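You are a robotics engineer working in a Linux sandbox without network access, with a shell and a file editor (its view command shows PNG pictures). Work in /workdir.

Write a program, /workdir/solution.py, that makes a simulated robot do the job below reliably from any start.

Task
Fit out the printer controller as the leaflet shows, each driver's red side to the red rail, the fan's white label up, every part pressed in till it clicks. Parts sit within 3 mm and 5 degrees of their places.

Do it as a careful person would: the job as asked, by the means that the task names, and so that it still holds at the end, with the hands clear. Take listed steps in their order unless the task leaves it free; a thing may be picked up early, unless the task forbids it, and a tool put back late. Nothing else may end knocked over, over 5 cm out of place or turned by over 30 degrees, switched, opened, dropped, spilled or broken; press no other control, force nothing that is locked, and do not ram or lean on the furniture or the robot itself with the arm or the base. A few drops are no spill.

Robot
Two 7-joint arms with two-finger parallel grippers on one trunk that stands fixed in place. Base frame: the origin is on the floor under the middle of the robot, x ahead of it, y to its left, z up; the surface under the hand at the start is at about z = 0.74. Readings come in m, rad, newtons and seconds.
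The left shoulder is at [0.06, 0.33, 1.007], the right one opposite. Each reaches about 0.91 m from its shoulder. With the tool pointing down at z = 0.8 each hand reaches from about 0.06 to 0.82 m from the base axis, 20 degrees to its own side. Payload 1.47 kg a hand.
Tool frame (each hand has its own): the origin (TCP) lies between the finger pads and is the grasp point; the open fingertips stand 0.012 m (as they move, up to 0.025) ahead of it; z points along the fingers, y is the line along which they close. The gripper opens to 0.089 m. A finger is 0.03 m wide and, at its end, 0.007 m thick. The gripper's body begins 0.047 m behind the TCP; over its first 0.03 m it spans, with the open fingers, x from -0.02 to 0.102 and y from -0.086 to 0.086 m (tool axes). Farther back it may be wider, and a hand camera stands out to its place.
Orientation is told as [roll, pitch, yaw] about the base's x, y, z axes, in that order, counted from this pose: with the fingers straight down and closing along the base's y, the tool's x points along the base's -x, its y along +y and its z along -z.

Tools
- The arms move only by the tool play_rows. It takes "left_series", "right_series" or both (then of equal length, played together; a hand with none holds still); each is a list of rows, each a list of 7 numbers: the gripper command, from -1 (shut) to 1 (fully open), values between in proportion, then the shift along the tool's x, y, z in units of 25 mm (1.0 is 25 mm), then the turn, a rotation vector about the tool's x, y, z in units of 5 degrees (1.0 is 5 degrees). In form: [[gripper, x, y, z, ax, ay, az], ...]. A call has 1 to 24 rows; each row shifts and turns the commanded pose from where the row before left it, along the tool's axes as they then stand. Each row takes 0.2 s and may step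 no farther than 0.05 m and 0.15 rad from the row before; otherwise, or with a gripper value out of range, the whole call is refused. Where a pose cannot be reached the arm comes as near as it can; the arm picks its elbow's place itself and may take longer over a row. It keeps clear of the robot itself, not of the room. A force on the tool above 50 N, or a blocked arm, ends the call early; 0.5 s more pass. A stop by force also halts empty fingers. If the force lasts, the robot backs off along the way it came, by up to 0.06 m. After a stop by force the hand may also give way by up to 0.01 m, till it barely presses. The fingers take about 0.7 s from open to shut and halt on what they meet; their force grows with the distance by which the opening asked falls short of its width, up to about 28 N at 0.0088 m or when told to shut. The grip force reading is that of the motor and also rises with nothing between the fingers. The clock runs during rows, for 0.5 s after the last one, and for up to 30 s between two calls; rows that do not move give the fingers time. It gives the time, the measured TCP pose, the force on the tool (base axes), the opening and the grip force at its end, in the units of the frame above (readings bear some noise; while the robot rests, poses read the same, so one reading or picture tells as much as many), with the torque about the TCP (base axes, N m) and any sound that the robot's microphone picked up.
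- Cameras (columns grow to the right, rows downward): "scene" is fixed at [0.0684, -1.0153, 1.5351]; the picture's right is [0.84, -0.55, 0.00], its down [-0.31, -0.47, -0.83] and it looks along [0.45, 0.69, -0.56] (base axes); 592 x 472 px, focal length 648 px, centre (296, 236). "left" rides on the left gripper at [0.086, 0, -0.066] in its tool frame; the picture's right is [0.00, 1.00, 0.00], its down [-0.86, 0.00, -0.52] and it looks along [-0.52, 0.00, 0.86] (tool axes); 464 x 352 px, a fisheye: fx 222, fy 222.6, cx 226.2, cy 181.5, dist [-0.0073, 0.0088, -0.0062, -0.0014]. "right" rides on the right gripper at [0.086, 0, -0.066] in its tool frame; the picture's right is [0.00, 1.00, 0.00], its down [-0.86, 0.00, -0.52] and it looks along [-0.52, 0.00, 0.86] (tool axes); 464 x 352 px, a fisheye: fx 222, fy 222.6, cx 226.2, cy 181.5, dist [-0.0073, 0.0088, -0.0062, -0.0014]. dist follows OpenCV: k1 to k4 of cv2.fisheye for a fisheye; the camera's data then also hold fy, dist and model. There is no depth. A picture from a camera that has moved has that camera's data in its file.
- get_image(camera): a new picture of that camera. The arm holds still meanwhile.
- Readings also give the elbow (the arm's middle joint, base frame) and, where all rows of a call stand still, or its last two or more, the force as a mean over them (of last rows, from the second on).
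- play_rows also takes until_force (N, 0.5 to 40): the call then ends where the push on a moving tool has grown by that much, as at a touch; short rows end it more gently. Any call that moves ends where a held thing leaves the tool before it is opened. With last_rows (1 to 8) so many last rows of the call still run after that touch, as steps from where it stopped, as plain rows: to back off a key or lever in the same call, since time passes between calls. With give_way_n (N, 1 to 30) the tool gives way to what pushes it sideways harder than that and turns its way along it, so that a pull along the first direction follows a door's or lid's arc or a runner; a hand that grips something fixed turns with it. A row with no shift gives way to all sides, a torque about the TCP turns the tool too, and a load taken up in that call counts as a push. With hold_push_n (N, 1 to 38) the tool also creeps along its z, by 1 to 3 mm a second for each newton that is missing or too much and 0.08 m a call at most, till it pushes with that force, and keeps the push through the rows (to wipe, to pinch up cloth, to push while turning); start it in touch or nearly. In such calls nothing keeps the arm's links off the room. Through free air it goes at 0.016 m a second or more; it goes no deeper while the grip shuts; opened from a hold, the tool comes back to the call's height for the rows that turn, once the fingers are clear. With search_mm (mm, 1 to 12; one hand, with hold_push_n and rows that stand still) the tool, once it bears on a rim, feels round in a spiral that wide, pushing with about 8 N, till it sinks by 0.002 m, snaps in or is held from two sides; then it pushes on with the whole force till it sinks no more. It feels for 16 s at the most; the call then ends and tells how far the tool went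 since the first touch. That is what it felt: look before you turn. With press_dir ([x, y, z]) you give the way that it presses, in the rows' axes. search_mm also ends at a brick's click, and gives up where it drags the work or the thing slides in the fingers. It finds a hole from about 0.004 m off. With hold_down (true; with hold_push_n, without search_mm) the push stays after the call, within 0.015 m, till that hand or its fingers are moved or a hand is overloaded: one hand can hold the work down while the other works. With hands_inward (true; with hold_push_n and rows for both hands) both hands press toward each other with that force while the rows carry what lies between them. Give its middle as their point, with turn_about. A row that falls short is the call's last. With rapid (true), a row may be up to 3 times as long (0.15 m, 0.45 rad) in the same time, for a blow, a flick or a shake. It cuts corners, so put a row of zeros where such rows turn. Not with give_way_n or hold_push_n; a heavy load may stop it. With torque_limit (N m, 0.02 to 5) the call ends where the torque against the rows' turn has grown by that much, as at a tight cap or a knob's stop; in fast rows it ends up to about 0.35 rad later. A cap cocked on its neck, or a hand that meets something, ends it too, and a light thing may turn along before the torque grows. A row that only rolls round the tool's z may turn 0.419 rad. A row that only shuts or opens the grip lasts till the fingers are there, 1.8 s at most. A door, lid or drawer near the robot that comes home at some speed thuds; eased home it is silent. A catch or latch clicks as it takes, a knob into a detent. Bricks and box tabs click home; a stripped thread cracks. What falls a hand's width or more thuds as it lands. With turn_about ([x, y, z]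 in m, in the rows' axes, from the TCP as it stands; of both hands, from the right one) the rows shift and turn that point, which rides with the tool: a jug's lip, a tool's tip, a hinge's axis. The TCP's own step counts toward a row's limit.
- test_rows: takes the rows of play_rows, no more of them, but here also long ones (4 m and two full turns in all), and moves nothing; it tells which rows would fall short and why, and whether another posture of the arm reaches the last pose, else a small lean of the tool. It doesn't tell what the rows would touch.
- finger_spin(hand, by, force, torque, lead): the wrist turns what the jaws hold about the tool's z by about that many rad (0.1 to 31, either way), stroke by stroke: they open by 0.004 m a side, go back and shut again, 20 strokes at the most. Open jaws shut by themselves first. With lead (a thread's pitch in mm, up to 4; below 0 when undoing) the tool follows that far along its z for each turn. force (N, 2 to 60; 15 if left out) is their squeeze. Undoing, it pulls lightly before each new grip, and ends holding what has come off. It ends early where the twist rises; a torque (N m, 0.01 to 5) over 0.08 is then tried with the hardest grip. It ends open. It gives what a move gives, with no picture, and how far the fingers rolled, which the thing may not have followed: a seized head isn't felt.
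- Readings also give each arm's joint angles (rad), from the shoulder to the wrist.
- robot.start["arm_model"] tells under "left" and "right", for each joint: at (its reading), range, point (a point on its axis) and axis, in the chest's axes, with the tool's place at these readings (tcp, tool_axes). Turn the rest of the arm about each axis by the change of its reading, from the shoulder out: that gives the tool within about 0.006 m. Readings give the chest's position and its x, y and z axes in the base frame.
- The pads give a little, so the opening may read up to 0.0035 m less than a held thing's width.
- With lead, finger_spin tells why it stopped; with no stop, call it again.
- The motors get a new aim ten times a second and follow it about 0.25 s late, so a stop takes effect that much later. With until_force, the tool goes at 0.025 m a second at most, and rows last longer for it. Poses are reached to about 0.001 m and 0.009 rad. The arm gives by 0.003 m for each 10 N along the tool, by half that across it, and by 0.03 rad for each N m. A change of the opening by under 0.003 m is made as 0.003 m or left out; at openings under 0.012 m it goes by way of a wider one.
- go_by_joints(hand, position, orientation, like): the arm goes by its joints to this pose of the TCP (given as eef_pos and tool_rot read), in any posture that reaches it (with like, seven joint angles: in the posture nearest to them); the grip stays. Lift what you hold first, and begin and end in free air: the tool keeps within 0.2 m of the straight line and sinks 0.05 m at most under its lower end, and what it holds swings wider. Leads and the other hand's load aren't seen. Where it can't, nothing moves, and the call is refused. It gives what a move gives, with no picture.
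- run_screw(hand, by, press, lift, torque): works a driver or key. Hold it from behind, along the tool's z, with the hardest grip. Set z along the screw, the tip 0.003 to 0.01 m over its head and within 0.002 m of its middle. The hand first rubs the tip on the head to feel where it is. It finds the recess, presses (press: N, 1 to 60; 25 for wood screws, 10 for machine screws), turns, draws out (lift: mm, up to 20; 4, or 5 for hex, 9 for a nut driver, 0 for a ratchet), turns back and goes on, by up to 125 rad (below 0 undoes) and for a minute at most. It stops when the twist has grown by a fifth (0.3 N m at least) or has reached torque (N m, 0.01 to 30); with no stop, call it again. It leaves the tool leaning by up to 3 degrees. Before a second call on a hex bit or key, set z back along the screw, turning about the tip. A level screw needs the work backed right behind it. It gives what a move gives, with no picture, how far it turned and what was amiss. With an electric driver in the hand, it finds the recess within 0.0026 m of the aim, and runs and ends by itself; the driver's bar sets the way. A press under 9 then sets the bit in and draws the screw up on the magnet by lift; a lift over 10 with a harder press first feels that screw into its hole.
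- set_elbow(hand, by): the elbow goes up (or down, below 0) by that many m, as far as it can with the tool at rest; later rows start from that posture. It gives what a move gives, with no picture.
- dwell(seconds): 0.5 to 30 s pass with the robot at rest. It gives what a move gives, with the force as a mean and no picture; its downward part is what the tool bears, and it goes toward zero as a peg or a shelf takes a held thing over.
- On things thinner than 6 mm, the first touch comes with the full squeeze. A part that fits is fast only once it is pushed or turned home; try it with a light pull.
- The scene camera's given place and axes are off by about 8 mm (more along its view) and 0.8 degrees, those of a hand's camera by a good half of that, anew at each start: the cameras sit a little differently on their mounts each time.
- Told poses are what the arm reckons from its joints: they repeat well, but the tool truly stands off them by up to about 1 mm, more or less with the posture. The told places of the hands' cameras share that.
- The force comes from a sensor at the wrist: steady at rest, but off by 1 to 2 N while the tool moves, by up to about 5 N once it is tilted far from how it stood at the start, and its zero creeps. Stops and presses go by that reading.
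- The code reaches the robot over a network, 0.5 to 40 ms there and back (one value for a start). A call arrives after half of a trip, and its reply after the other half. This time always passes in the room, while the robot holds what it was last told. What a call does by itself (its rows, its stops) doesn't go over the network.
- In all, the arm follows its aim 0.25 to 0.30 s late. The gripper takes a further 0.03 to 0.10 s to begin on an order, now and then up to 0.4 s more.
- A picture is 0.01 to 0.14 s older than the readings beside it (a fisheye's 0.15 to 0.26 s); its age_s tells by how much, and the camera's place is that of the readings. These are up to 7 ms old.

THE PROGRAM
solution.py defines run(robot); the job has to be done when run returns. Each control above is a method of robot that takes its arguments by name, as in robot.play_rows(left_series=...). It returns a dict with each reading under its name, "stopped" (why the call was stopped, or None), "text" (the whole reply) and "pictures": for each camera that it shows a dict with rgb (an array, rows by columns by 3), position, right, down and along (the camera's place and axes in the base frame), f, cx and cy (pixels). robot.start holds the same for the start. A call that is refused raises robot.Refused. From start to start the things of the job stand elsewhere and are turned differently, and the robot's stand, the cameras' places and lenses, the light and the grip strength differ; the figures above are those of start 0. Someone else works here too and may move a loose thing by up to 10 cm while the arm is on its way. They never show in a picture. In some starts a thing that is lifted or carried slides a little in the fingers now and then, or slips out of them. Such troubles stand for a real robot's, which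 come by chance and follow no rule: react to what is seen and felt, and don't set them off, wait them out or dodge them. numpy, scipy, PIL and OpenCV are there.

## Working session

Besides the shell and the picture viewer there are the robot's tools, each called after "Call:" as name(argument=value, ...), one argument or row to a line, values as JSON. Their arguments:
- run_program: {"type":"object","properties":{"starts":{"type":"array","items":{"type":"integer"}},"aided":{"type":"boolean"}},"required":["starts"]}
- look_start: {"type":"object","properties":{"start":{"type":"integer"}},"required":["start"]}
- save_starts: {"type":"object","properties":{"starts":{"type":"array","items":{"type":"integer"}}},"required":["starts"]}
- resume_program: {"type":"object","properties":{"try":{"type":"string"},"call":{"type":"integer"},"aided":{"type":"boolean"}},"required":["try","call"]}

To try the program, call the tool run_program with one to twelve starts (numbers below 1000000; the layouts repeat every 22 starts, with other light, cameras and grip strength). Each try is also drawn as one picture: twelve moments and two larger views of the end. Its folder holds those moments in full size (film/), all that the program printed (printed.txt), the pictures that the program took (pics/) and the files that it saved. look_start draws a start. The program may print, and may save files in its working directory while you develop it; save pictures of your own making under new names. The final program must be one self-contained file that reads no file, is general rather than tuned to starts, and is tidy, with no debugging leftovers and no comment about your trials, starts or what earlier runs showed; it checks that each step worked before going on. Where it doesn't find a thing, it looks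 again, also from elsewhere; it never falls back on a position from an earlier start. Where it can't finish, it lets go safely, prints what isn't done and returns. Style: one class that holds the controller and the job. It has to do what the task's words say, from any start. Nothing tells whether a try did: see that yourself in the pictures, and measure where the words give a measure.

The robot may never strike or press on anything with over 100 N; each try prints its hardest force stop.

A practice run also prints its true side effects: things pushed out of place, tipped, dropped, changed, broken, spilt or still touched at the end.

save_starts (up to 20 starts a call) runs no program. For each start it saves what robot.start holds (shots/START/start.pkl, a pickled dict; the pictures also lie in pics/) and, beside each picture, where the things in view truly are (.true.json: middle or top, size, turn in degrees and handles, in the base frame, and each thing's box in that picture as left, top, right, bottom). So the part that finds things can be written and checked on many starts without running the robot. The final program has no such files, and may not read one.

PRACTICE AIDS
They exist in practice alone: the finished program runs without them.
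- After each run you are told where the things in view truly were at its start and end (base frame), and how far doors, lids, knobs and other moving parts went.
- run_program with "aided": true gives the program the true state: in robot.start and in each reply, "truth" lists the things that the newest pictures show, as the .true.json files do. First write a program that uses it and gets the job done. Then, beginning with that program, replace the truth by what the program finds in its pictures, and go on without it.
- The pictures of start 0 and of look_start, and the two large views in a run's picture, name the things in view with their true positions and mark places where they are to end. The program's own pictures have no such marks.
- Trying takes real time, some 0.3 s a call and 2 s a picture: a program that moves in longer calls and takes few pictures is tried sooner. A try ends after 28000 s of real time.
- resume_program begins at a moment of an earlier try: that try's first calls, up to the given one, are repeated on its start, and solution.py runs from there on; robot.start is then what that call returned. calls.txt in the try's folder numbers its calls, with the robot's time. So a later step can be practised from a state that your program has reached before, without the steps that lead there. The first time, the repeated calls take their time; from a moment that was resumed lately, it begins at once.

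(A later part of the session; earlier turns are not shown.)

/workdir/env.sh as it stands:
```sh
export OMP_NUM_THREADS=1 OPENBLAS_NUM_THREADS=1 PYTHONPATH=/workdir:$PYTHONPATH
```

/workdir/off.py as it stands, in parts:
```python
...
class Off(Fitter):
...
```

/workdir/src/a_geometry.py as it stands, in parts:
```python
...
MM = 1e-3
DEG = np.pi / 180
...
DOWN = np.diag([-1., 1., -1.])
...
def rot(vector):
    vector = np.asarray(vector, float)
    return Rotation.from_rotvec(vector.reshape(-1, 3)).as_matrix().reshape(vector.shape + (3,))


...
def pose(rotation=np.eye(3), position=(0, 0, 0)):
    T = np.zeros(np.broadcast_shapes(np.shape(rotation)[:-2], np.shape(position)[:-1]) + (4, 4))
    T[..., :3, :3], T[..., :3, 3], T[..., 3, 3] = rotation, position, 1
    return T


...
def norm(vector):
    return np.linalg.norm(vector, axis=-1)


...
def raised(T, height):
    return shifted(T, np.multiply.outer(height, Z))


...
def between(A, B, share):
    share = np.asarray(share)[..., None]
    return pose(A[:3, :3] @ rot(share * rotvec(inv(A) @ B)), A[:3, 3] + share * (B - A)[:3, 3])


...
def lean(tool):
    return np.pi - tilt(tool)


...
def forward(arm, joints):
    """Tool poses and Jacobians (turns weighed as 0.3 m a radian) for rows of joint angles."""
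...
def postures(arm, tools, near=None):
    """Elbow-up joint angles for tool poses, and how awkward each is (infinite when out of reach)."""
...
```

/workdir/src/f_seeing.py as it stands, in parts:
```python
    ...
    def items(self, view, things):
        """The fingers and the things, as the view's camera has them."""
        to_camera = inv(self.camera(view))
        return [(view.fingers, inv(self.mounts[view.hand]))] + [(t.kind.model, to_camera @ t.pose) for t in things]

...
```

```bash
cd /workdir; for f in runs/014_start136 runs/016_start{142,146,151,152}; do echo "== $f"; L=$f/log.txt; [ -f $L ] || L=$f/printed.txt; awk '/ plan /{p=$0} /gripped/{g=$0} /left the tool/{print p; print g; print $0; w=1; next} w&&/inspect/{print $0; w=0}' $L | cut -c1-125; done
```

```text
== runs/014_start136
[686/97]  plan red fuse right w19 [-120   60    0]>[  0 -30] t0 gap0.4 holder c3.8
[691/97]   gripped 19.2 want 18.8
[694/97]    STOP go_by_joints stopped (right hand): the held thing left the tool; the commanded pose is now the measured one
[743/107] inspect red fuse -> red fuse@[610 195 754] t89 s1.9 TRUE[ 0.4  0.1 -0.5] t90 | 602:t89 o581:t81 o571:t91 o544:t72 4
[797/116]  plan red fuse left w5 [-91   0   0]>[90  0] t0 gap6.9 SEAT c0.8
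[802/116]   gripped 5.6 want 4.8
[831/118]    STOP go_by_joints stopped (left hand): the held thing left the tool; the commanded pose is now the measured one
[848/121] inspect red fuse -> None | 
[927/137]  plan red fuse left w5 [-90   0   0]>[90  0] t0 gap6.9 SEAT c0.8
[932/137]   gripped 5.6 want 4.8
[936/137]    STOP play_rows stopped in row 4 (left hand): the held thing left the tool; the commanded pose is now the measure
[980/147] inspect red fuse -> red fuse(odd)@[586 -31 770] t107 s2.0 TRUE[0.2 0.8 1.3] t115 | o592:t107 o591:t100 o584:t107 o5
[1012/152]  plan red fuse right w19 [-119   60    0]>[  1 -30] t0 gap0.6 holder c3.7
[1017/152]   gripped 19.2 want 18.8
[1021/152]    STOP play_rows stopped in row 4 (right hand): the held thing left the tool; the commanded pose is now the measu
[1068/162] inspect red fuse -> red fuse@[576 125 755] t89 s2.0 TRUE[-0.9  1.4 -0.3] t90 | o654:t91 o643:t93 o636:t79 o627:t76
[1075/163]  plan red fuse left w19 [-179    0    0]>[-150    0] t89 gap1.7 [ 406. -247.] c6.1
[1017/152]   gripped 19.2 want 18.8
[1080/163]    STOP play_rows stopped in row 3 (left hand): the held thing left the tool; the commanded pose is now the measur
[1090/165] inspect red fuse -> red fuse@[581 111 754] t89 s1.5 TRUE[ 1.2  5.9 -0.6] t90 | 503:t89 435:t89
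== runs/016_start142
[330/52]  plan blue driver left w14 [-163    0    0]>[175   1] t1 gap13.6 SEAT c1.0
[335/52]   gripped 13.9 want 13.9
[338/52]    STOP go_by_joints stopped (left hand): the held thing left the tool; the commanded pose is now the measured one
[354/55] inspect blue driver@[538 -25 774] t0 s1.7 TRUE[-0.1  0.3  1.8] t1 | 0:t0 o-31:t2 o-90:t7 o-310:t16 o-355:t23 -361:t0
[380/58]  plan blue driver right w14 [-75   0   0]>[-5 -1] t1 gap13.3 SEAT c1.1
[385/58]   gripped 13.9 want 13.9
[388/58]    STOP go_by_joints stopped (right hand): the held thing left the tool; the commanded pose is now the measured one
[401/61] inspect blue driver@[ 331 -216  751] t0 s2.0 TRUE[0.4 0.2 0.2] t0 | 0:t0 -12:t0 o-76:t1 o-86:t1 -372:t0 o-521:t25 o-
[886/125]  plan red fuse right w5 [-90   0   0]>[176   0] t0 gap5.8 SEAT c1.0
[891/125]   gripped 5.5 want 4.8
[894/125]    STOP go_by_joints stopped (right hand): the held thing left the tool; the commanded pose is now the measured one
[907/128] inspect red fuse(odd)@[555  -6 774] t104 s1.0 TRUE[-4.   0.5  2.5] t90 | o0:t104 o-45:t51 o-83:t18 o-93:t133 -105:t
[1049/162]  plan red fuse left w5 [-50 -35  31]>[60 10] t179 gap-1.4 [386. 241.] c9.7
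[891/125]   gripped 5.5 want 4.8
[1051/162]    STOP play_rows stopped in row 1 (left hand): the held thing left the tool; the commanded pose is now the measur
[1063/165] inspect case@[542 -12 763] t0 s1.1 TRUE[0.7 0.6 1.5] t1 | 0:t0
== runs/016_start146
[268/40]  plan yellow driver right w21 [-154  -28    0]>[-120   57] t18 gap0.9 [399. 238.] c4.0
[273/40]   gripped 20.8 want 20.7
[275/40]    STOP play_rows stopped in row 4 (right hand): the held thing left the tool; the commanded pose is now the measure
[288/43] inspect yellow driver@[ 376 -259  748] t102 s2.3 TRUE[ 0.1 -0.1 -0.2] t103 | 0:t102 o-95:t101 o-101:t100 o-212:t102 
== runs/016_start151
[139/23]  plan blue driver left w14 [-120    0    0]>[-90  -1] t0 gap13.7 SEAT c1.1
[144/23]   gripped 13.9 want 13.9
[145/23]    STOP play_rows stopped in row 6 (left hand): the held thing left the tool; the commanded pose is now the measured
[155/25] inspect blue driver@[400 235 752] t0 s2.1 TRUE[-1.1  0.7  0.8] t0 | 0:t0 o-74:t1 o-122:t1 o-419:t13 o-662:t88 o-695:
[349/50]  plan yellow driver right w14 [-121    0    0]>[-90   0] t0 gap13.4 SEAT c0.9
[354/50]   gripped 13.9 want 13.9
[357/50]    STOP go_by_joints stopped (right hand): the held thing left the tool; the commanded pose is now the measured one
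[373/53] inspect yellow driver NOT FOUND | 0:t0 o-17:t0 -380:t0 o-533:t22 o-690:t34 o-696:t26 o-718:t40
[431/66]  plan lid left w47 [-43 -15   0]>[165 -15] t0 gap34.3 [386. 241.] c0.8
[436/66]   gripped 46.8 want 46.8
[439/66]    STOP go_by_joints stopped (left hand): the held thing left the tool; the commanded pose is now the measured one
[451/69] inspect lid@[604 171 773] t0 s1.9 TRUE[-0.4  0.8 -0.7] t0 | 0:t0 -19681:t3 o-20226:t0 -20229:t1 -23653:t1 -23715:t1
[699/104]  plan plug right w13 [-90   0   0]>[90  1] t0 gap14.4 SEAT c1.2
[704/104]   gripped 12.7 want 12.7
[707/104]    STOP go_by_joints stopped (right hand): the held thing left the tool; the commanded pose is now the measured one
[720/107] inspect plug@[ 503 -160  746] t89 s2.7 TRUE[0.9 1.2 0.3] t90 | 0:t89 o-117:t92 o-232:t81 -590:t90 o-597:t82 o-597:t
[939/135]  plan red fuse right w5 [-121  -40    0]>[-90  50] t0 gap5.1 holder c3.8
[944/135]   gripped 5.5 want 4.8
[945/135]    STOP play_rows stopped in row 6 (right hand): the held thing left the tool; the commanded pose is now the measur
[955/137] inspect red fuse@[ 418 -224  742] t90 s1.5 TRUE[ 1.8  1.1 -0.5] t90 | 0:t90 o-40:t98 o-70:t85 -92:t90 o-101:t88 o-1
== runs/016_start152
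[101/20]  plan blue driver right w14 [-76   0   0]>[88  0] t0 gap12.4 SEAT c1.1
[106/20]   gripped 14.0 want 13.9
[109/20]    STOP go_by_joints stopped (right hand): the held thing left the tool; the commanded pose is now the measured one
[122/23] inspect blue driver@[ 570 -111  760] t102 s2.4 TRUE[0.1 0.6 0. ] t103 | 0:t102 o-59:t102 o-62:t103 o-67:t103 o-79:t1
[715/103]  plan plug right w17 [-82  50   0]>[-120  -34] t6 gap2.3 [ 402. -238.] c3.3
[720/103]   gripped 18.0 want 17.3
[722/103]    STOP play_rows stopped in row 3 (right hand): the held thing left the tool; the commanded pose is now the measur
[736/106] inspect plug@[ 728 -176  763] t179 s2.3 TRUE[ 0.8 -0.   0.4] t180 | 0:t179 o-62:t177 o-68:t178 o-344:t168 -586:t89 
[1131/156]  plan plug left w13 [-169    0    0]>[-93   0] t0 gap14.3 SEAT c1.5
[1136/156]   gripped 13.0 want 12.7
[1139/156]    STOP go_by_joints stopped (left hand): the held thing left the tool; the commanded pose is now the measured one
[1152/159] inspect plug@[436 219 751] t0 s2.5 TRUE[ 0.8  0.4 -0.5] t0 | 0:t0 o-477:t169 -484:t179 -518:t90 o-520:t146 o-528:t
```

```bash
cd /workdir; . ./env.sh; cat show.py; python show.py runs/016_start134 126:red 129:red; cp tmp/show.png tmp/a.png; python show.py runs/016_start142 126:red 127:red 128:red 129:red; cp tmp/show.png tmp/b.png; sed -n '/^\[357/,/^\[440/p' runs/016_start151/log.txt | cut -c1-160
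```

```text
from off import *
# show.py logfile out idx... : crops round the thing nearest the picture centre with the recorded poses drawn
f=Off(sys.argv[1]+'/log.pkl'); f.mounts,f.gains,f.board,f.ground,f.table=f.D['state']
ims=[]
for a in sys.argv[2:]:
    i,name=a.split(':'); i=int(i); v=f.view(i)
    c=[k for k in f.L[i]['truth'] if 'size' in k and name in k['name']]; cam=inv(f.camera(v))
    k=min(c,key=lambda k:norm(project(v.lens,put(cam,k['centre']))-[226,170])); p=project(v.lens,put(cam,k['centre'])).astype(int)
    r=int(os.environ.get('R',40)); p=np.clip(p,r,v.lens.size-r); area=np.r_[p-r,p+r]
    im=f.draw(v,[],area,320//(2*r)); cv2.putText(im,a,(2,12),0,.45,(255,255,255)); ims.append(im)
tile(ims,4,'tmp/show.png')
[357/50]    STOP go_by_joints stopped (right hand): the held thing left the tool; the commanded pose is now the measured one
[357/50]    TRAVEL FAILED right [ 624.9 -141.8  827.5] [-90   0   0] at [565.4  35.2 851. ] [-102    0    1]
[357/50] SET ASIDE yellow driver w0.0
[357/50] DROPPED yellow driver
[373/53] inspect yellow driver NOT FOUND | 0:t0 o-17:t0 -380:t0 o-533:t22 o-690:t34 o-696:t26 o-718:t40
[381/55] inspect yellow driver NOT FOUND | 
[389/57] inspect yellow driver(odd)@[658  49 763] t126 s0.5 TRUE[ 34.2  87.3 -12.9] t0 | o0:t126 o-16:t133 o-46:t126 o-102:t112 o-132:t126
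[389/57]  plan yellow driver right w19 [-121   24  -21]>[150 -25] t180 gap0.7 [ 401. -239.] c9.4
[397/58]   TRACK LOST yellow driver(odd)@[658  49 763] t126 s0.5 TRUE[ 34.2  87.3 -12.9] t0 s-1.4 a366
[405/60] inspect yellow driver@[634  80 762] t104 s0.6 TRUE[  9.5 118.1 -14.4] t0 | 0:t104 -1:t104 -9:t179 -15:t179 o-33:t128 o-45:t137 o-84:t15
[405/60]  plan yellow driver right w22 [-131   10   15]>[63 10] t104 gap0.9 [ 392. -234.] c7.3
[410/61]   TRACK LOST yellow driver@[634  80 762] t104 s0.6 TRUE[  9.5 118.1 -14.4] t0 s-0.4 a106
[418/63] inspect yellow driver(odd)@[632 106 763] t96 s2.5 TRUE[  7.9 143.7 -12.6] t0 | o0:t96 -17:t102 -17:t102 o-29:t84 o-44:t101 o-55:t3 -55:t104
[418/63]  plan yellow driver NONE
[424/65] inspect lid@[712 132 772] t1 s1.8 TRUE[-1.1  1.7 -2.4] t0 | 0:t1 -16988:t1 -17417:t0 -20814:t1 -21605:t0
[424/65]  plan lid left w47 [-43 -13   0]>[165 -15] t0 gap33.1 [386. 241.] c1.5
[431/66]   track lid@[712 130 773] t0 s1.8 TRUE[-0.6  0.4 -1. ] t0 moved [ 0.5 -1.4  1.4] [-0.8 -1.2 -0.1] s1.9 a13038
[431/66]  plan lid left w47 [-43 -15   0]>[165 -15] t0 gap34.3 [386. 241.] c0.8
[435/66]   lower [-0.2  0.4  0.3] [-0.2 -0.2 -0.2] F [0.3 0.3 0. ]  w55.9
[436/66]   gripped 46.8 want 46.8
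[439/66]    STOP go_by_joints stopped (left hand): the held thing left the tool; the commanded pose is now the measured one
[439/66]    TRAVEL FAILED left [394.2 238.8 826.7] [165 -15   0] at [589.8 171.2 901.7] [-104  -14    0]
[439/66] SET ASIDE lid w0.0
[439/66] DROPPED lid
[451/69] inspect lid@[604 171 773] t0 s1.9 TRUE[-0.4  0.8 -0.7] t0 | 0:t0 -19681:t3 o-20226:t0 -20229:t1 -23653:t1 -23715:t1
[459/71] inspect yellow driver NOT FOUND | 0:t102 0:t102 o-95:t111 o-127:t109 o-151:t100
[459/71] OVERVIEW
[500/81] inspect yellow driver@[ 499 -112  748] t102 s2.5 TRUE[ 0.8  0.8 -0.2] t103 | 0:t102 o-75:t104 o-86:t104 o-117:t106 -428:t102 -760:t104 o-
[500/81]  plan yellow driver right w21 [-144  -13    0]>[-120  -13] t102 gap3.9 [ 396. -248.] c5.4
[505/82]   track yellow driver@[ 498 -113  748] t102 s2.5 TRUE[0.5 0.4 0.2] t103 moved [-0.3 -0.4  0.4] [-0.   0.  -0.3] s2.4 a431
[505/82]   track red fuse@[498 -70 749] t89 s1.1 TRUE[-0.   0.8 -0.6] t90 moved [-3.4 -2.5 -0. ] [ 0.   0.  -0.1] s2.1 a218
[505/82]  plan yellow driver right w21 [-145  -13    0]>[-120  -13] t102 gap4.3 [ 396. -248.] c4.9
[509/82]   lower [-0.   0.  -0.3] [-0.2  0.1 -0.2] F [-0.7  0.1 -0.5]  w30.5
[510/82]   gripped 20.9 want 20.7
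[517/82]   lower [0.4 0.  2.9] [-0.1 -0.1  0.3] F [-0.5  0.4 -0.5] stop w20.9
[521/83]   set down yellow driver@[ 401 -239  748] t102 s2.5 TRUE[ 0.1 -0.1 -0.3] t103 ok [ 0.1 -0.1  0. ] 0:t102 -476:t102 -793:t102
[521/83]  plan yellow driver left w14 [60 58  0]>[-165  -33] t12 gap3.3 [403. 242.] c4.1
[528/84]   track yellow driver@[ 401 -239  748] t102 s2.5 TRUE[-0.4  0.3 -0.2] t103 moved [-0.5  0.4  0.1] [-0.  -0.   0.2] s2.5 a368
[528/84]  plan yellow driver left w14 [60 58  0]>[-165  -33] t12 gap3.4 [403. 242.] c3.4
[532/84]   lower [-0.   0.2  0.2] [ 0.1 -0.1  0.3] F [0.  0.4 0.2]  w29.5
[533/84]   gripped 13.9 want 13.9
[540/84]   lower [0.1 0.5 0.2] [-0.1 -0.   0.1] F [0.2 0.5 0.5] stop w13.9
[544/85]   set down yellow driver@[403 242 751] t0 s2.6 TRUE[-1.3  0.8  0.2] t0 ok [1.7 0.8 0. ] 0:t0 -504:t0 -746:t0 -833:t0 -882:t0
[544/85]  plan yellow driver right w14 [15  0  0]>[90  0] t0 gap13.2 SEAT c1.7
[551/86]   track yellow driver@[405 243 751] t0 s2.6 TRUE[1.5 1.6 0.2] t0 moved [2.7 0.8 0. ] [ 0.  -0.  -0.1] s2.1 a406
[551/86]  plan yellow driver right w14 [15  0  0]>[90  0] t0 gap13.2 SEAT c1.0
[555/86]   lower [-0.2  1.  -0.1] [ 0.1  0.  -0.2] F [-0.5  0.3 -0.6]  w30.0
[556/86]   gripped 13.9 want 13.9
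[561/87]   slide [-0.1 -0.9  1.1] TRUE[0.3 1.7 0.5] t1
[561/87]   track case@[600 -90 763] t0 s1.9 TRUE[1.5 0.3 0.7] t0 moved [0.1 0.3 0.3] [-0.  -0.1 -0. ] s1.5 a7983
[564/87]   lower [-0.1  1.2  5.3] [0.1 0.4 0.3] F [ 0.1  0.8 -1. ] stop w13.9
[565/87]   press 10 [-0.2  1.3  4.8] [ 0.3 -0.1  0.3] F [-1.3  0.9  8.6] 
[566/87]   press 18 [-0.4  1.2  3.1] [ 0.4 -0.5  0.3] F [-2.1  0.1 16.2] 
[567/87]   press 27 [-0.3  1.2 -0.4] [ 0.2 -0.4  0.2] F [-4.6 -1.  27.3] CLICK
[571/88]   track case@[601 -90 762] t0 s1.9 TRUE[1.8 0.2 0.5] t0 moved [ 0.3 -0.2 -0.2] [ 0.  -0.1 -0.1] s1.2 a9579
[571/88]   confirm yellow driver@[ 625 -141  775] t0 s2.6 TRUE[1.5 1.1 0.4] t0 off [-1.   0.2  0.3 -0.1  0.3 -0.1] s1.6 yaw [(-90.0, 0)] -90
[571/88] FITTED yellow driver (52, 25)
[578/90] inspect plug@[ 815 -224  749] t89 s2.5 TRUE[ 1.1  1.5 -0.2] t90 | 0:t89 o-66:t87 o-120:t86 o-359:t91 -364:t179 o-397:t109 o-42
[578/90]  plan plug right w23 [-162   55    0]>[-60  55] t89 gap0.3 [391. 235.] c6.5
[583/91]   track plug@[ 815 -225  749] t89 s2.5 TRUE[ 0.9  1.5 -0.2] t90 moved [-0.2 -0.   0.1] [-0.  -0.  -0.3] s2.9 a273
[583/91]  plan plug right w23 [-162   60    0]>[-75  60] t89 gap2.6 [390. 238.] c5.8
[587/91]   lower [0.5 0.5 0.8] [-0.2  0.1 -0.2] F [ 0.4  0.1 -1. ]  w31.9
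[588/91]   gripped 22.8 want 22.6
[596/91]   lower [ 0.2  0.6 -0.2] [-0.   0.1  0.1] F [-0.7  0.3  2.2]  w22.8
[607/93] inspect plug@[401 242 749] t90 s2.3 TRUE[ 0.2  1.1 -0.4] t90 | 0:t90 o-79:t89 o-83:t91 -336:t179 o-405:t175 -485:t89 -531:t
[607/93]  plan plug left w13 [-165  -30    0]>[120  60] t0 gap2.3 [ 401. -239.] c3.3
[614/94]   track plug@[400 241 749] t90 s2.3 TRUE[-1.4  0.  -0.4] t90 moved [-1.6 -1.1 -0. ] [ 0.   0.  -0.5] s2.6 a298
[614/94]  plan plug left w13 [-165  -30    0]>[120  60] t0 gap2.3 [ 401. -239.] c2.6
[618/94]   lower [0.6 0.6 0.4] [-0.4  0.2  0.1] F [0.1 0.2 0.8]  w22.1
[619/94]   gripped 12.7 want 12.7
[627/94]   lower [-0.  -0.4  2.2] [ 0.1  0.3 -0. ] F [0.3 0.  0.6] stop w12.7
[640/96] inspect plug@[ 401 -238  752] t0 s2.6 TRUE[ 0.2  0.1 -0.5] t0 | 0:t0 o-83:t1 -603:t179 -647:t89 o-669:t170 -722:t179 o-750:t
[640/96]  plan plug right w13 [121   0   0]>[90  0] t0 gap13.5 SEAT c1.3
[645/97]   track plug@[ 401 -237  752] t0 s2.6 TRUE[ 0.4  0.7 -0.1] t0 moved [0.2 0.6 0.3] [ 0.   0.  -0.6] s2.6 a319
[645/97]  plan plug right w13 [120   0   0]>[90  0] t0 gap13.9 SEAT c0.8
[649/97]   lower [-0.6  0.2  0.3] [ 0.2 -0.   0. ] F [-0.7  0.3 -0.9]  w22.1
[650/97]   gripped 12.7 want 12.7
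[655/98]   slide [-0.1 -0.5  0.2] TRUE[0.2 1.  0.8] t1
[655/98]   track case@[600 -89 764] t0 s1.9 TRUE[1.  0.7 1.7] t0 moved [-0.8  0.5  1.3] [-0.1 -0.  -0. ] s1.0 a16302
[658/98]   lower [-0.8  0.8  6.6] [ 0.  -0.5 -0.4] F [-0.9  0.4 -0.8] stop w12.7
[659/98]   press 10 [-0.8  0.9  6.1] [ 0.2 -0.5 -0.2] F [-1.4  0.2  8.4] 
[660/98]   press 18 [-1.   0.5  5.8] [ 0.4 -0.7 -0.3] F [-0.9 -0.1 15.3] 
[661/98]   press 27 [-0.6  0.2  0. ] [ 0.6 -0.9 -0.3] F [-5.  -3.  27.9] CLICK
[665/99]   track case@[600 -90 763] t0 s1.9 TRUE[1.1 0.2 1.4] t0 moved [ 0.1 -0.5 -0.4] [-0.1  0.3 -0.1] s0.9 a17123
[665/99]   confirm plug@[573 -29 775] t0 s2.6 TRUE[ 1.3  1.1 -0.1] t0 off [ 0.8  0.1  0.3 -0.  -1.1 -0.4] s0.7 yaw [(-91.0, 0)] 89
[665/99] FITTED plug (-60, -27)
[673/101] inspect plug@[ 736 -251  758] t89 s2.5 TRUE[0.8 0.7 0.5] t90 | 0:t89 o-78:t87 o-86:t88 o-86:t90 o-131:t90 -672:t90 o-733:t8
[673/101]  plan plug right w17 [-138   60    0]>[180 -30] t0 gap3.3 [ 401. -239.] c3.7
[678/102]   track plug@[ 735 -251  759] t89 s2.5 TRUE[0.3 0.8 0.5] t90 moved [-0.5  0.1  0.1] [-0.   0.  -0.6] s2.5 a384
[678/102]  plan plug right w17 [-139   60    0]>[180 -30] t0 gap3.3 [ 401. -239.] c3.2
[682/102]   lower [ 0.1 -0.3 -1. ] [ 0.  -0.1  0.3] F [-0.1  0.  -1.4]  w26.9
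[683/102]   gripped 18.0 want 17.3
[690/102]   lower [0.3 0.4 1.3] [-0.1 -0.1  0.1] F [-1.2 -0.1  0.7] stop w18.0
[694/103]   set down plug@[ 400 -239  751] t0 s2.7 TRUE[ 0.2  0.3 -0.7] t0 ok [-0.8  0.3  0. ] 0:t0 -530:t0 -537:t179 -594:t179 -613:t179
[694/103]  plan plug right w13 [-89   0   0]>[90  1] t0 gap14.3 SEAT c1.7
[699/104]   track plug@[ 400 -239  751] t0 s2.7 TRUE[ 0.2 -0.5 -0.6] t0 moved [ 0.  -0.8  0.1] [-0. -0. -1.] s2.3 a319
[699/104]  plan plug right w13 [-90   0   0]>[90  1] t0 gap14.4 SEAT c1.2
[703/104]   lower [0.5 0.1 0.1] [-0.1  0.   0.1] F [-0.7  0.  -0.6]  w22.1
[704/104]   gripped 12.7 want 12.7
[707/104]    STOP go_by_joints stopped (right hand): the held thing left the tool; the commanded pose is now the measured one
[707/104]    TRAVEL FAILED right [573.  -57.9 833.7] [90  1  0] at [ 487.1 -168.9  864.1] [-166    0    0]
[707/104] SET ASIDE plug w0.0
[707/104] DROPPED plug
[720/107] inspect plug@[ 503 -160  746] t89 s2.7 TRUE[0.9 1.2 0.3] t90 | 0:t89 o-117:t92 o-232:t81 -590:t90 o-597:t82 o-597:t82 o-652
[720/107]  plan plug right w17 [177  -5   0]>[-120   -5] t89 gap4.4 [ 395. -249.] c5.0
[725/108]   track plug@[ 502 -160  746] t89 s2.7 TRUE[-0.2  1.4  0.5] t90 moved [-1.1  0.2  0.2] [ 0.  -0.  -1.4] s2.0 a379
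[725/108]  plan plug right w17 [176   0   0]>[-60   0] t89 gap5.5 [ 407. -249.] c4.4
[729/108]   lower [-0.4 -0.2  0.1] [-0.1 -0.2  0. ] F [-1.   0.1 -0.6]  w26.9
[730/108]   gripped 18.0 want 17.3
[737/108]   lower [ 0.3 -0.7 -0.2] [ 0.2 -0.2  0. ] F [-0.7  0.3 -0.6] stop w18.0
[741/109]   set down plug@[ 401 -239  746] t89 s2.2 TRUE[1.2 0.8 0.4] t90 ok [ 0.2 -0.2  0. ] 0:t89 -229:t179 -562:t90 -590:t90 -644:t90
[741/109]  plan plug left w17 [121  60   0]>[-165  -30] t0 gap3.2 [401. 241.] c3.7
[749/110]   track plug@[ 400 -238  746] t89 s2.2 TRUE[0.2 1.6 0.4] t90 moved [-1.   0.7  0.1] [ 0.   0.  -0.3] s2.8 a379
[749/110]  plan plug left w17 [121  60   0]>[-165  -30] t0 gap3.2 [401. 241.] c3.0
[753/110]   lower [-0.   0.7  0.2] [ 0.  0. -0.] F [-0.1  0.6  0.1]  w26.9
[754/110]   gripped 18.0 want 17.3
[762/110]   lower [0.6 0.2 0.8] [-0.1  0.1  0. ] F [-0.2  0.6  0.7] stop w18.0
[766/111]   set down plug@[400 240 751] t0 s2.8 TRUE[-2.1  0.3 -0.7] t0 ok [-1.1 -0.7  0. ] 0:t0 -176:t0 -416:t0 -527:t179 -541:t179
[766/111]  plan plug left w13 [107   0   0]>[-90  -1] t0 gap14.3 SEAT c1.7
[771/112]   track plug@[401 241 752] t0 s2.8 TRUE[-1.   1.1 -0.5] t0 moved [1.1 0.8 0.2] [-0.   0.  -1.8] s2.5 a325
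[771/112]  plan plug left w13 [105   0   0]>[-90  -1] t0 gap14.5 SEAT c1.2
[775/112]   lower [-0.5 -0.4 -0.2] [ 0.2 -0.1 -0.1] F [0.2 0.4 0.8]  w22.1
[776/112]   gripped 13.2 want 12.7
[781/113]   slide [-0.   8.6 -0. ] TRUE[-0.3  0.4 -7.9] t1
[781/113]   track case@[599 -89 762] t0 s1.9 TRUE[-0.   0.5  0.2] t0 moved [-1.1  0.4 -1.2] [0.6 0.5 0.2] s1.0 a9373
[781/113] SET ASIDE plug w13.2
[787/113]   lower [ 0.3 -0.4  0.2] [-0.2 -0.2  0. ] F [-0.3  0.3  1.1] stop w12.7
[791/114]   set down plug@[401 241 751] t0 s2.6 TRUE[-0.8  1.  -0.7] t0 ok [ 0.2 -0.  -0.1] 0:t0 -322:t179 -371:t90 -426:t90 -434:t90
[791/114]  plan plug left w13 [149   0   0]>[-90   0] t0 gap14.3 SEAT c1.7
[795/115]   track plug@[401 241 751] t0 s2.6 TRUE[-1.1  1.2 -0.7] t0 moved [-0.2  0.2 -0. ] [0.  0.  0.9] s2.7 a318
[795/115]  plan plug left w13 [150   0   0]>[-90   0] t0 gap14.3 SEAT c1.2
[799/115]   lower [ 0.5 -0.5  0. ] [-0.1 -0.3  0.1] F [0.2 0.3 0.6]  w22.1
[800/115]   gripped 13.2 want 12.7
[805/116]   slide [ 0.  -0.1  0.2] TRUE[ 0.1 -0.  -0.8] t1
[805/116]   track case@[599 -90 762] t0 s1.9 TRUE[-0.2  0.4 -0.3] t0 moved [-0.2 -0.2 -0.5] [ 0.1  0.  -0. ] s1.1 a9189
[808/116]   lower [ 0.1 -0.3  6.5] [-0.4  0.   0.4] F [ 0.2 -0.3  0.1] stop w12.7
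[809/116]   press 10 [ 0.1 -0.7  6. ] [-0.1 -0.   0.4] F [-0.9  0.1  8.8] 
[810/116]   press 18 [ 0.2 -0.5  5.8] [-0.6 -0.   0.3] F [-0.7  0.4 16.8] 
[811/116]   press 27 [ 0.5 -0.   0.3] [-0.5 -0.2  0.4] F [-0.3  0.5 22.4] CLICK
[815/117]   track case@[599 -89 761] t0 s1.9 TRUE[-0.2  0.5 -0.6] t0 moved [ 0.   0.1 -0.3] [ 0. -0. -0.] s1.2 a10560
[815/117]   confirm plug@[572 -57 774] t0 s2.6 TRUE[-0.   0.4 -1.3] t0 off [ 0.4 -0.1  0.1 -0.4 -0.6  0.3] s0.1 yaw [(90.0, 0)] -90
[822/119] inspect plug@[572 -56 774] t0 s0.3 TRUE[ 0.2  1.  -1.1] t0 | o0:t2 -54:t0
[822/119] FITTED plug (-33, -27)
[832/121] inspect plug@[ 698 -348  759] t89 s2.5 TRUE[0.6 0.9 0.6] t90 | 0:t89 o-51:t89 o-76:t89 o-578:t92 o-715:t80 -728:t90 -749:t8
[832/121]  plan plug right w17 [-74   5   0]>[-120    5] t89 gap4.0 [407. 251.] c4.9
[837/122]   track plug@[ 698 -349  759] t89 s2.5 TRUE[0.8 0.1 0.9] t90 moved [ 0.2 -0.8  0.3] [ 0.  -0.   1.1] s2.1 a397
[837/122]   track plug holder@[ 685 -325  756] t0 s1.0  moved [-2.  -1.7  0. ] [-0.   0.  -0.4] s0.3 a374
[837/122]  plan plug right w17 [-73   5   0]>[-120    5] t89 gap4.2 [407. 251.] c4.4
[841/122]   lower [-0.3 -0.6  0.3] [-0.  -0.   0.1] F [-0.6 -0.2 -0.6]  w26.9
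[842/122]   gripped 18.5 want 17.3
[849/122]   lower [0.6 0.4 0.5] [-0.3  0.1 -0.1] F [-0.1 -0.2 -0.1] stop w18.0
[853/123]   set down plug@[401 242 746] t89 s2.7 TRUE[-0.8  1.6  0.4] t90 ok [0.2 0.6 0. ] 0:t89 -534:t89 -655:t89 -664:t90 -671:t89
[853/123]  plan plug right w17 [-119   60    0]>[180 -30] t0 gap3.2 [ 401. -239.] c3.5
[858/124]   track plug@[401 242 746] t89 s2.7 TRUE[-1.   1.7  0.4] t90 moved [-0.1  0.1  0. ] [-0.  0. -0.] s2.3 a386
[858/124]  plan plug right w17 [-119   60    0]>[180 -30] t0 gap3.2 [ 401. -239.] c3.0
[862/124]   lower [ 0.2  0.7 -0.3] [ 0.1 -0.1 -0.1] F [-0.3 -0.4 -0.6]  w27.1
[863/124]   gripped 18.0 want 17.3
[871/124]   lower [-0.2 -0.1  0.4] [-0.2  0.  -0.5] F [-0.8 -0.1  0.5] stop w18.0
[875/125]   set down plug@[ 401 -239  751] t0 s2.7 TRUE[-0.6  1.  -0.7] t0 ok [0.4 0.  0. ] 0:t0 -40:t0 -452:t179 -504:t179 -533:t0
[875/125]  plan plug right w13 [-89   0   0]>[90  0] t0 gap14.3 SEAT c1.7
[880/126]   track plug@[ 402 -239  752] t0 s2.7 TRUE[ 0.3  0.7 -0.5] t0 moved [ 0.8 -0.3  0.2] [-0.   0.  -0.4] s2.2 a318
[880/126]  plan plug right w13 [-90   0   0]>[90  0] t0 gap14.5 SEAT c1.2
[884/126]   lower [-0.3 -0.8 -0.2] [-0.2  0.3 -0. ] F [-0.4  0.1 -0.5]  w22.1
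[885/126]   gripped 13.2 want 12.7
[890/127]   slide [ 0.1 -1.5 -0.2] TRUE[0.7 0.7 1.9] t1
[890/127]   track case@[601 -89 764] t0 s1.9 TRUE[1.8 1.  1.6] t0 moved [1.9 0.5 2.2] [-0.3 -0.4  0. ] s1.0 a13383
[893/127]   lower [-0.5  0.7  6.9] [-0.  -0.1  0.3] F [-0.6  0.6 -0.6] stop w12.7
[894/127]   press 10 [-0.7  0.6  6.4] [ 0.2 -0.2  0.4] F [-1.1  0.   8.7] 
[895/127]   press 18 [-0.7  0.1  0.7] [ 0.3 -0.5  0.4] F [-2.8 -1.  14.6] CLICK
[899/128]   track case@[600 -90 763] t0 s1.9 TRUE[1.4 0.3 0.8] t0 moved [-0.4 -0.7 -0.8] [-0.2 -0.1  0. ] s1.0 a14285
[899/128]   confirm plug@[573 -83 775] t0 s2.7 TRUE[ 1.2  1.  -0.1] t0 off [-0.7 -0.1  0.2 -0.2  0.6 -0.1] s-0.1 yaw [(90.0, 0)] -90
[906/130] inspect plug@[573 -83 775] t0 s0.5 TRUE[ 0.9  0.9 -0.2] t0 | o0:t5 -20:t0 o-26:t1 o-250:t89 -448:t179
[906/130] FITTED plug (-6, -27)
[913/132] inspect red fuse@[499 -69 749] t89 s2.0 TRUE[ 1.   1.5 -0.7] t90 | 0:t89 o-39:t90 o-40:t87 -72:t90 -94:t90 o-136:t90 -148:t89 o
[913/132]  plan red fuse right w5 [-128  -15    0]>[-120  -15] t89 gap6.1 [ 396. -247.] c5.6
[918/133]   track red fuse@[498 -71 749] t89 s2.0 TRUE[ 0.1  0.3 -0.7] t90 moved [-0.9 -1.2 -0. ] [ 0.  -0.   0.3] s2.6 a109
[918/133]  plan red fuse right w5 [-128  -15    0]>[-120  -15] t89 gap6.0 [ 396. -247.] c5.1
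[922/133]   lower [ 0.4 -0.2 -0.9] [ 0.1  0.1 -0.2] F [-0.6 -0.1 -0.2]  w16.8
[923/133]   gripped 5.3 want 4.8
[930/133]   lower [ 0.5  0.  -0.3] [ 0.2  0.  -0. ] F [-0.6  0.1 -0.3] stop w5.3
[934/134]   set down red fuse@[ 402 -238  749] t90 s2.7 TRUE[ 0.6  0.5 -0.6] t90 ok [ 0.6  0.5 -0. ] 0:t90 -130:t179 -281:t89 -290:t90
[934/134]  plan red fuse right w5 [-120  -40    0]>[-90  50] t0 gap5.1 holder c4.3
[939/135]   track red fuse@[ 402 -239  749] t89 s2.7 TRUE[ 0.6  0.3 -0.6] t90 moved [-0.  -0.2  0. ] [-0.  -0.  -0.5] s2.9 a95
[939/135]  plan red fuse right w5 [-121  -40    0]>[-90  50] t0 gap5.1 holder c3.8
[943/135]   lower [-0.   0.4  0.5] [-0.   0.  -0.1] F [-0.2 -0.1  0.6]  w18.0
[944/135]   gripped 5.5 want 4.8
[945/135]    STOP play_rows stopped in row 6 (right hand): the held thing left the tool; the commanded pose is now the measured one
[955/137] inspect red fuse@[ 418 -224  742] t90 s1.5 TRUE[ 1.8  1.1 -0.5] t90 | 0:t90 o-40:t98 o-70:t85 -92:t90 o-101:t88 o-162:t74 -181:t89
[955/137]  plan red fuse NONE
[962/139] inspect red fuse@[ 418 -224  742] t90 s2.1 TRUE[ 1.9  1.1 -0.5] t90 | 0:t90 0:t90 -10:t90 o-58:t93 o-86:t89 o-102:t97 -202:t89 o-2
[962/139]  plan red fuse NONE
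[969/141] inspect red fuse@[ 418 -224  742] t90 s2.1 TRUE[ 1.9  0.9 -0.6] t90 | 0:t90 -4:t90 -15:t90 o-71:t93 o-92:t89 o-95:t89 -204:t89 -23
[969/141]  plan red fuse NONE
[976/143] inspect red fuse@[ 418 -224  742] t90 s2.0 TRUE[ 1.8  1.1 -0.6] t90 | 0:t90 -6:t90 -12:t90 o-55:t93 o-93:t88 o-98:t90 -200:t89 o-2
[976/143]  plan red fuse NONE
[983/145] inspect red fuse@[ 418 -224  742] t90 s2.1 TRUE[ 1.5  0.8 -0.6] t90 | 0:t90 0:t90 -6:t90 o-54:t93 o-86:t89 o-87:t89 -207:t89 o-224
[983/145]  plan red fuse NONE
[990/147] inspect red fuse@[ 418 -224  742] t90 s2.0 TRUE[ 1.6  1.1 -0.6] t90 | 0:t90 -5:t90 o-57:t93 o-107:t97 o-133:t88 -210:t89 o-217:t73
[990/147]  plan red fuse NONE
[997/149] inspect red fuse@[ 418 -224  742] t90 s2.1 TRUE[ 1.7  0.9 -0.6] t90 | 0:t90 -12:t90 o-50:t93 -54:t90 o-85:t89 o-101:t89 -223:t89 o
[997/149]  plan red fuse NONE
[1004/151] inspect red fuse@[ 418 -224  742] t90 s2.1 TRUE[ 1.8  1.  -0.6] t90 | 0:t90 -14:t90 o-51:t93 o-88:t89 o-126:t89 -205:t89 o-215:t74
[1004/151]  plan red fuse NONE
[1011/153] inspect red fuse@[ 418 -224  742] t90 s2.1 TRUE[ 1.9  1.  -0.6] t90 | 0:t90 -13:t90 o-56:t93 o-92:t88 o-116:t88 -181:t89 -194:t89 
[1011/153]  plan red fuse NONE
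[1018/155] inspect red fuse@[ 418 -224  742] t90 s2.0 TRUE[ 1.8  0.8 -0.6] t90 | 0:t90 -6:t90 o-66:t93 o-78:t89 -83:t90 o-89:t90 -231:t89 o-2
[1018/155]  plan red fuse NONE
[1025/157] inspect red fuse@[ 418 -224  742] t90 s2.2 TRUE[ 1.6  0.8 -0.6] t90 | 0:t90 -27:t90 o-72:t95 o-75:t94 -209:t89 o-234:t79 o-251:t58
[1025/157]  plan red fuse NONE
[1032/159] inspect red fuse@[ 418 -224  742] t90 s2.0 TRUE[ 1.8  0.9 -0.6] t90 | 0:t90 -1:t90 o-44:t94 o-45:t96 -70:t90 o-114:t95 -199:t89 o-
[1032/159]  plan red fuse NONE
[1039/161] inspect red fuse@[ 418 -224  742] t90 s2.0 TRUE[ 1.9  0.9 -0.6] t90 | 0:t90 -8:t90 o-64:t93 o-79:t89 o-92:t89 -213:t89 o-229:t75 o
[1039/161]  plan red fuse NONE
[1046/163] inspect red fuse@[ 418 -224  742] t90 s2.1 TRUE[ 1.9  1.1 -0.5] t90 | 0:t90 -8:t90 -9:t90 o-60:t93 o-90:t89 o-135:t89 -200:t89 o-2
[1046/163]  plan red fuse NONE
[1053/165] inspect red fuse@[ 418 -224  742] t90 s2.1 TRUE[ 1.9  1.1 -0.6] t90 | 0:t90 -4:t90 -10:t90 o-57:t93 o-92:t90 -210:t89 o-221:t75 o-
[1053/165]  plan red fuse NONE
[1060/167] inspect red fuse@[ 418 -224  742] t90 s2.1 TRUE[ 1.9  0.9 -0.6] t90 | 0:t90 -13:t90 o-61:t93 o-68:t95 o-161:t94 o-218:t61 -223:t89
[1060/167]  plan red fuse NONE
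[1067/169] inspect red fuse@[ 418 -224  742] t90 s2.1 TRUE[ 2.   1.1 -0.6] t90 | 0:t90 -1:t90 -10:t90 o-61:t93 o-85:t89 o-111:t89 -210:t89 o-
[1067/169]  plan red fuse NONE
[1074/171] inspect red fuse@[ 418 -224  742] t90 s2.1 TRUE[ 1.9  1.  -0.6] t90 | 0:t90 -4:t90 -5:t90 o-60:t95 o-67:t93 o-174:t95 -190:t89 -21
[1074/171]  plan red fuse NONETraceback (most recent call last):
  File "/workdir/show.py", line 8, in <module>
    k=min(c,key=lambda k:norm(project(v.lens,put(cam,k['centre']))-[226,170])); p=project(v.lens,put(cam,k['centre'])).astype(int)
ValueError: min() iterable argument is empty
Traceback (most recent call last):
  File "/workdir/show.py", line 8, in <module>
    k=min(c,key=lambda k:norm(project(v.lens,put(cam,k['centre']))-[226,170])); p=project(v.lens,put(cam,k['centre'])).astype(int)
ValueError: min() iterable argument is empty
```

View /workdir/tmp/a.png

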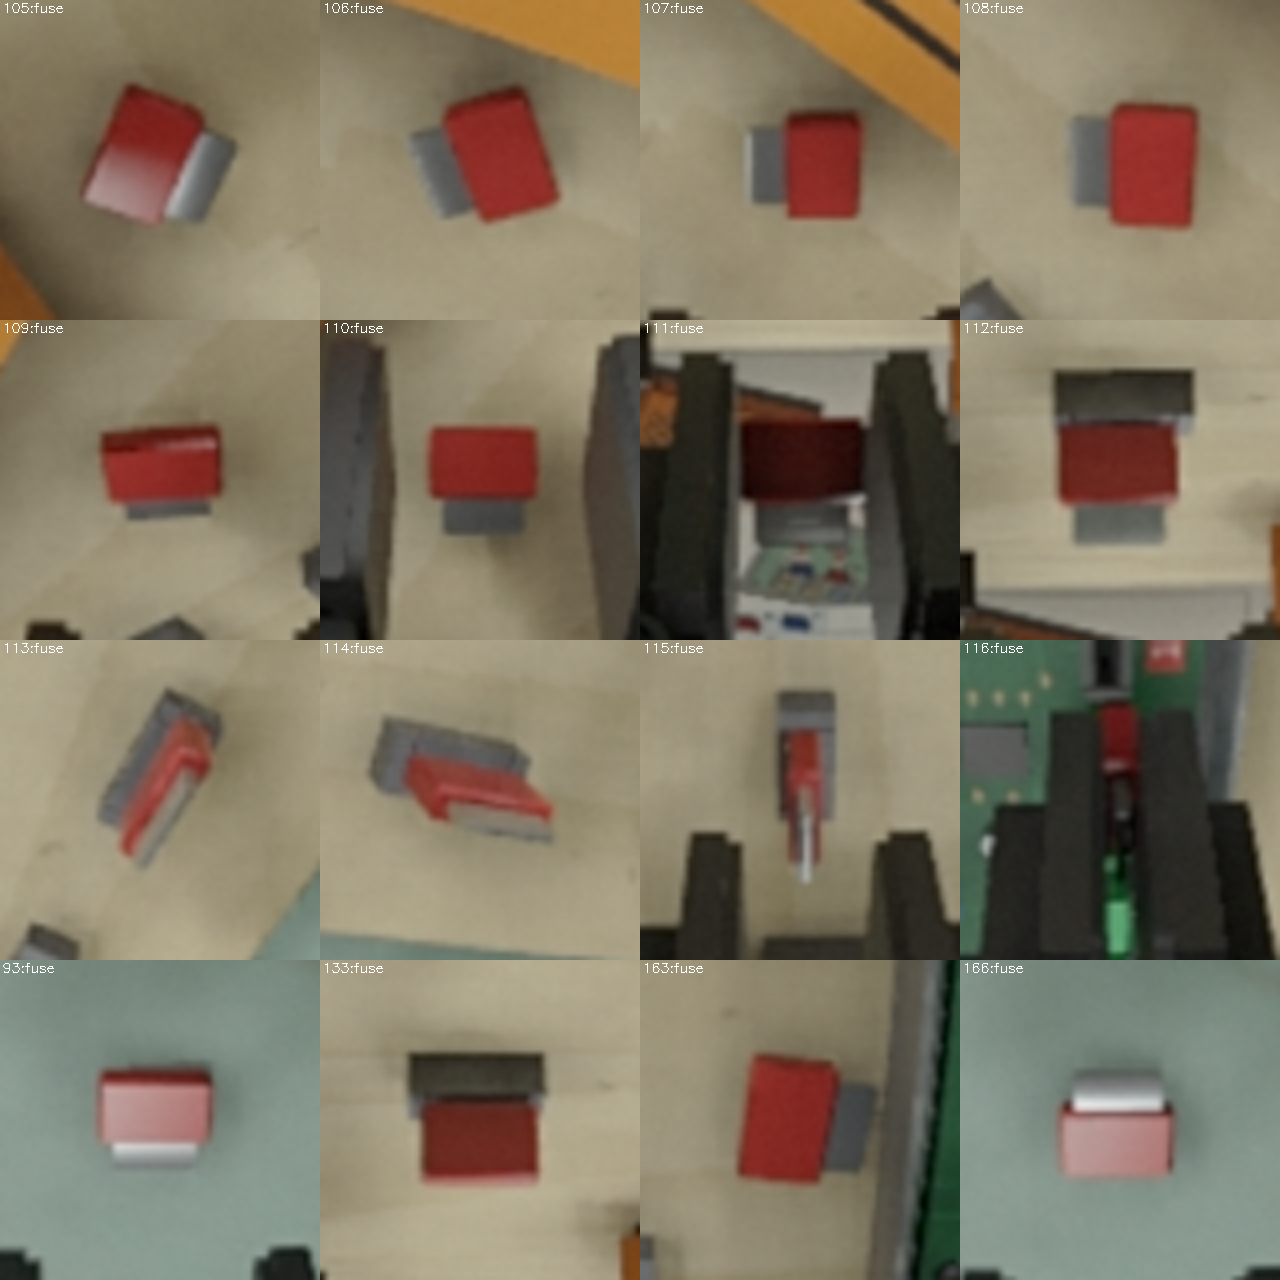

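View /workdir/tmp/b.png

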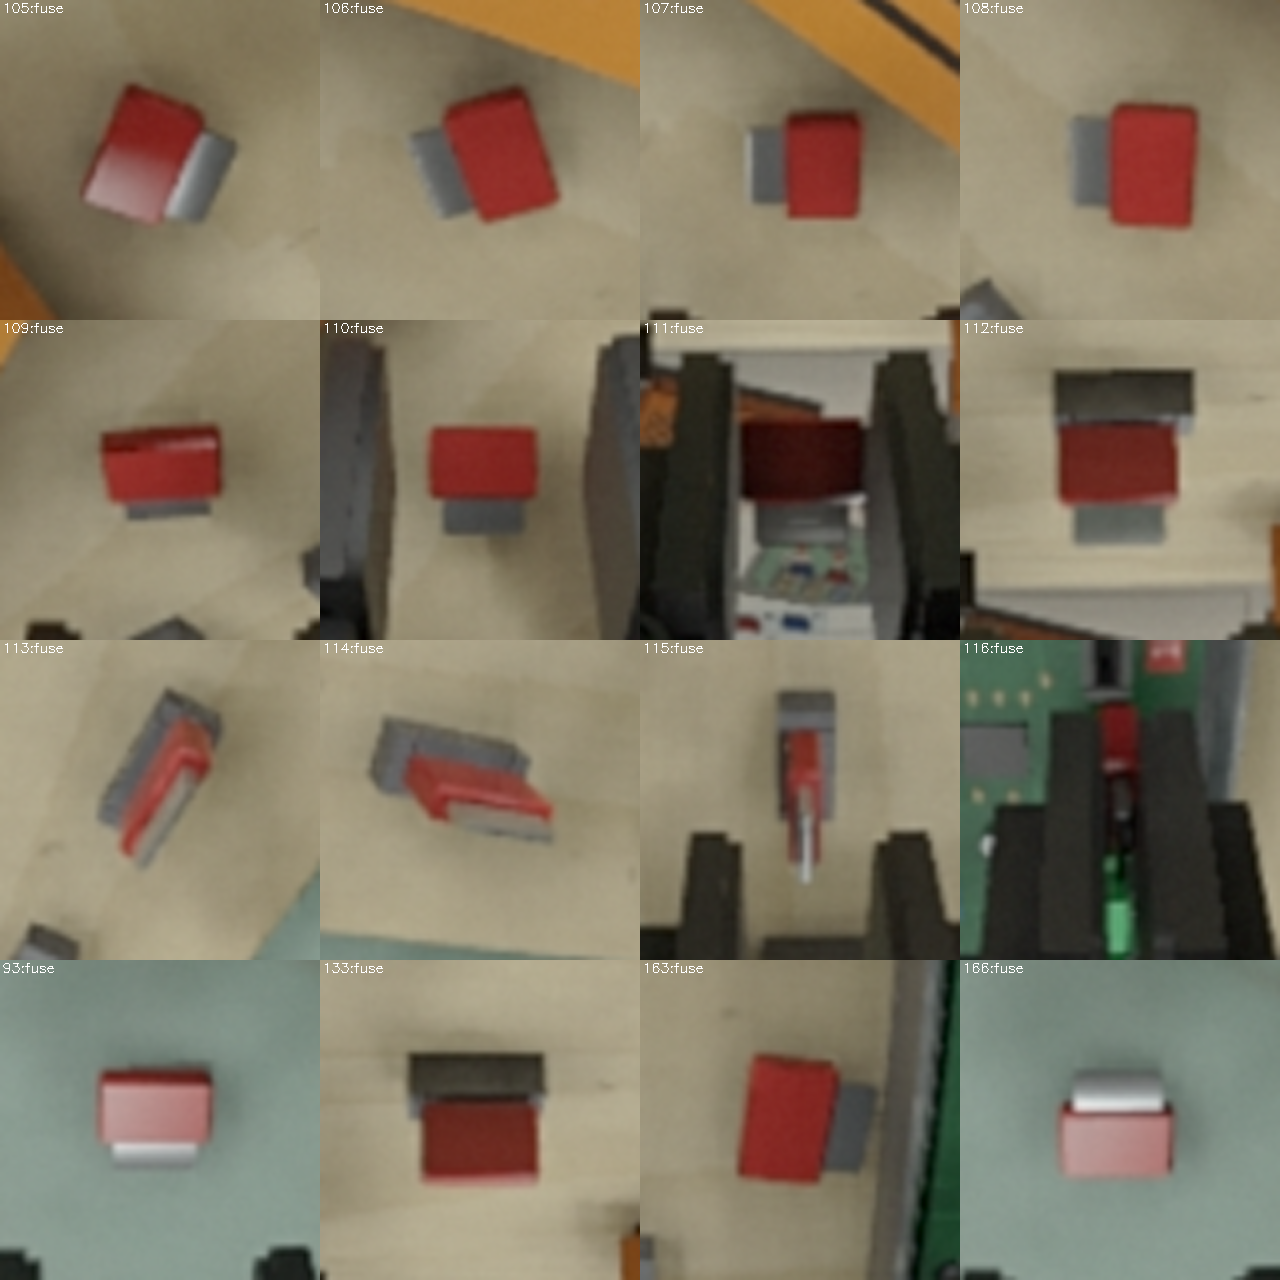

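```bash
cd /workdir; . ./env.sh; cat > t9.py <<'E'
from off import *
C={132:(0,-33,399,241),135:(-60,47,388,238),138:(0,-30,505,115),139:(-120,57,384,238),146:(-120,-35,401,-239),150:(0,-30,654,40)}
for n,(yaw,p,x,y) in C.items():
    f=Off('runs/016_start%d/log.pkl'%n); arm=f.arms['right']
    A=raised(f.L[-1]['tool'],.02); B=pose(rot(yaw*DEG*Z)@rot(p*DEG*Y)@DOWN,[x*MM,y*MM,A[2,3]])
    (a,b),c=postures(arm,np.array([A,B])); sh=np.linspace(0,1,21); T=forward(arm,a+np.outer(sh,b-a))[0]
    print(n,a,b,c,'stray %.3f sink %.3f'%(norm(T[:,:3,3]-between(A,B,sh)[:,:3,3]).max(),A[2,3]-T[:,2,3].min()),T[10,:3,3],lean(T[10])/DEG)
print(arm.limits)
E
python t9.py; python show.py runs/016_start134 126:fuse 129:fuse; cp tmp/show.png tmp/a.png; python show.py runs/016_start142 126:fuse 127:fuse 128:fuse 129:fuse; cp tmp/show.png tmp/b.png; python -c "
import cv2,numpy as np
a,b=cv2.imread('tmp/a.png'),cv2.imread('tmp/b.png'); cv2.imwrite('tmp/a.png',cv2.resize(np.vstack([a,b]),None,fx=.75,fy=.75))"
```

```text
132 [ 0.16  0.64 -0.05  1.8  -1.84  0.57  2.32] [ 1.18  0.69 -0.02  1.58 -0.77  0.79 -1.44] [0.22 0.13] stray 0.095 sink 0.000 [ 0.66 -0.    0.83] 49.156843927091515
135 [0.01 0.17 0.01 2.39 2.16 0.24 0.74] [ 0.84  0.69  0.02  1.64  1.11  0.87 -2.03] [0.47 0.14] stray 0.125 sink 0.000 [ 0.59 -0.01  0.85] 51.3454964932038
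138 [ 1.21  0.85 -0.03  1.48 -1.36  0.96  2.16] [ 0.88  0.54 -0.03  1.85 -0.8   0.54 -1.63] [0.15 0.14] stray 0.014 sink 0.012 [0.49 0.17 0.81] 42.69962194404055
139 [ 0.81  0.09 -0.01  2.47 -0.89  0.59 -1.16] [ 1.06  0.72 -0.01  2.13  0.01 -0.7   0.  ] [0.15 0.11] stray 0.063 sink 0.026 [0.36 0.14 0.79] 27.791661485961736
146 [ 0.52  0.49 -0.02  2.03 -1.42  0.89  2.35] [ 0.46  0.24 -0.    2.2  -0.34  1.25 -0.39] [0.14 0.06] stray 0.035 sink 0.002 [ 0.52 -0.24  0.82] 43.79283420591438
150 [ 0.91  0.95 -0.01  1.3  -0.91  1.52  2.34] [ 0.63  0.73 -0.05  1.6  -0.64  0.44 -2.01] [0.16 0.14] stray 0.033 sink 0.033 [0.61 0.02 0.78] 36.7670773596203
[[-3.05 -2.02 -3.05 -0.05 -3.05 -1.66 -3.05]
 [ 3.05  2.06  3.05  3.16  3.05  3.11  3.05]]
```

```bash
cd /workdir; for n in 132 135 138 139 146 150; do echo $n $(tail -5 runs/016_start$n/calls.txt | cut -c1-60| tr '\n' ';'); done
```

```text
132 210 341.2 s play_rows;211 343.4 s play_rows;212 344.7 s play_rows;213 346.4 s play_rows;214 347.6 s play_rows;
135 117 220.6 s play_rows;118 222.8 s play_rows;119 224.3 s play_rows;120 226.1 s play_rows;121 227.0 s play_rows;
138 601 934.0 s play_rows;602 936.1 s play_rows;603 937.7 s play_rows;604 939.4 s play_rows;605 940.4 s play_rows;
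139 92 183.8 s play_rows;93 186.2 s play_rows;94 187.5 s play_rows;95 189.1 s play_rows;96 190.5 s play_rows;
146 468 753.3 s play_rows;469 755.5 s play_rows;470 756.9 s play_rows;471 758.4 s play_rows;472 759.5 s play_rows;
150 686 1050.8 s play_rows;687 1053.0 s play_rows;688 1054.5 s play_rows;689 1056.1 s play_rows;690 1057.5 s play_rows;
```

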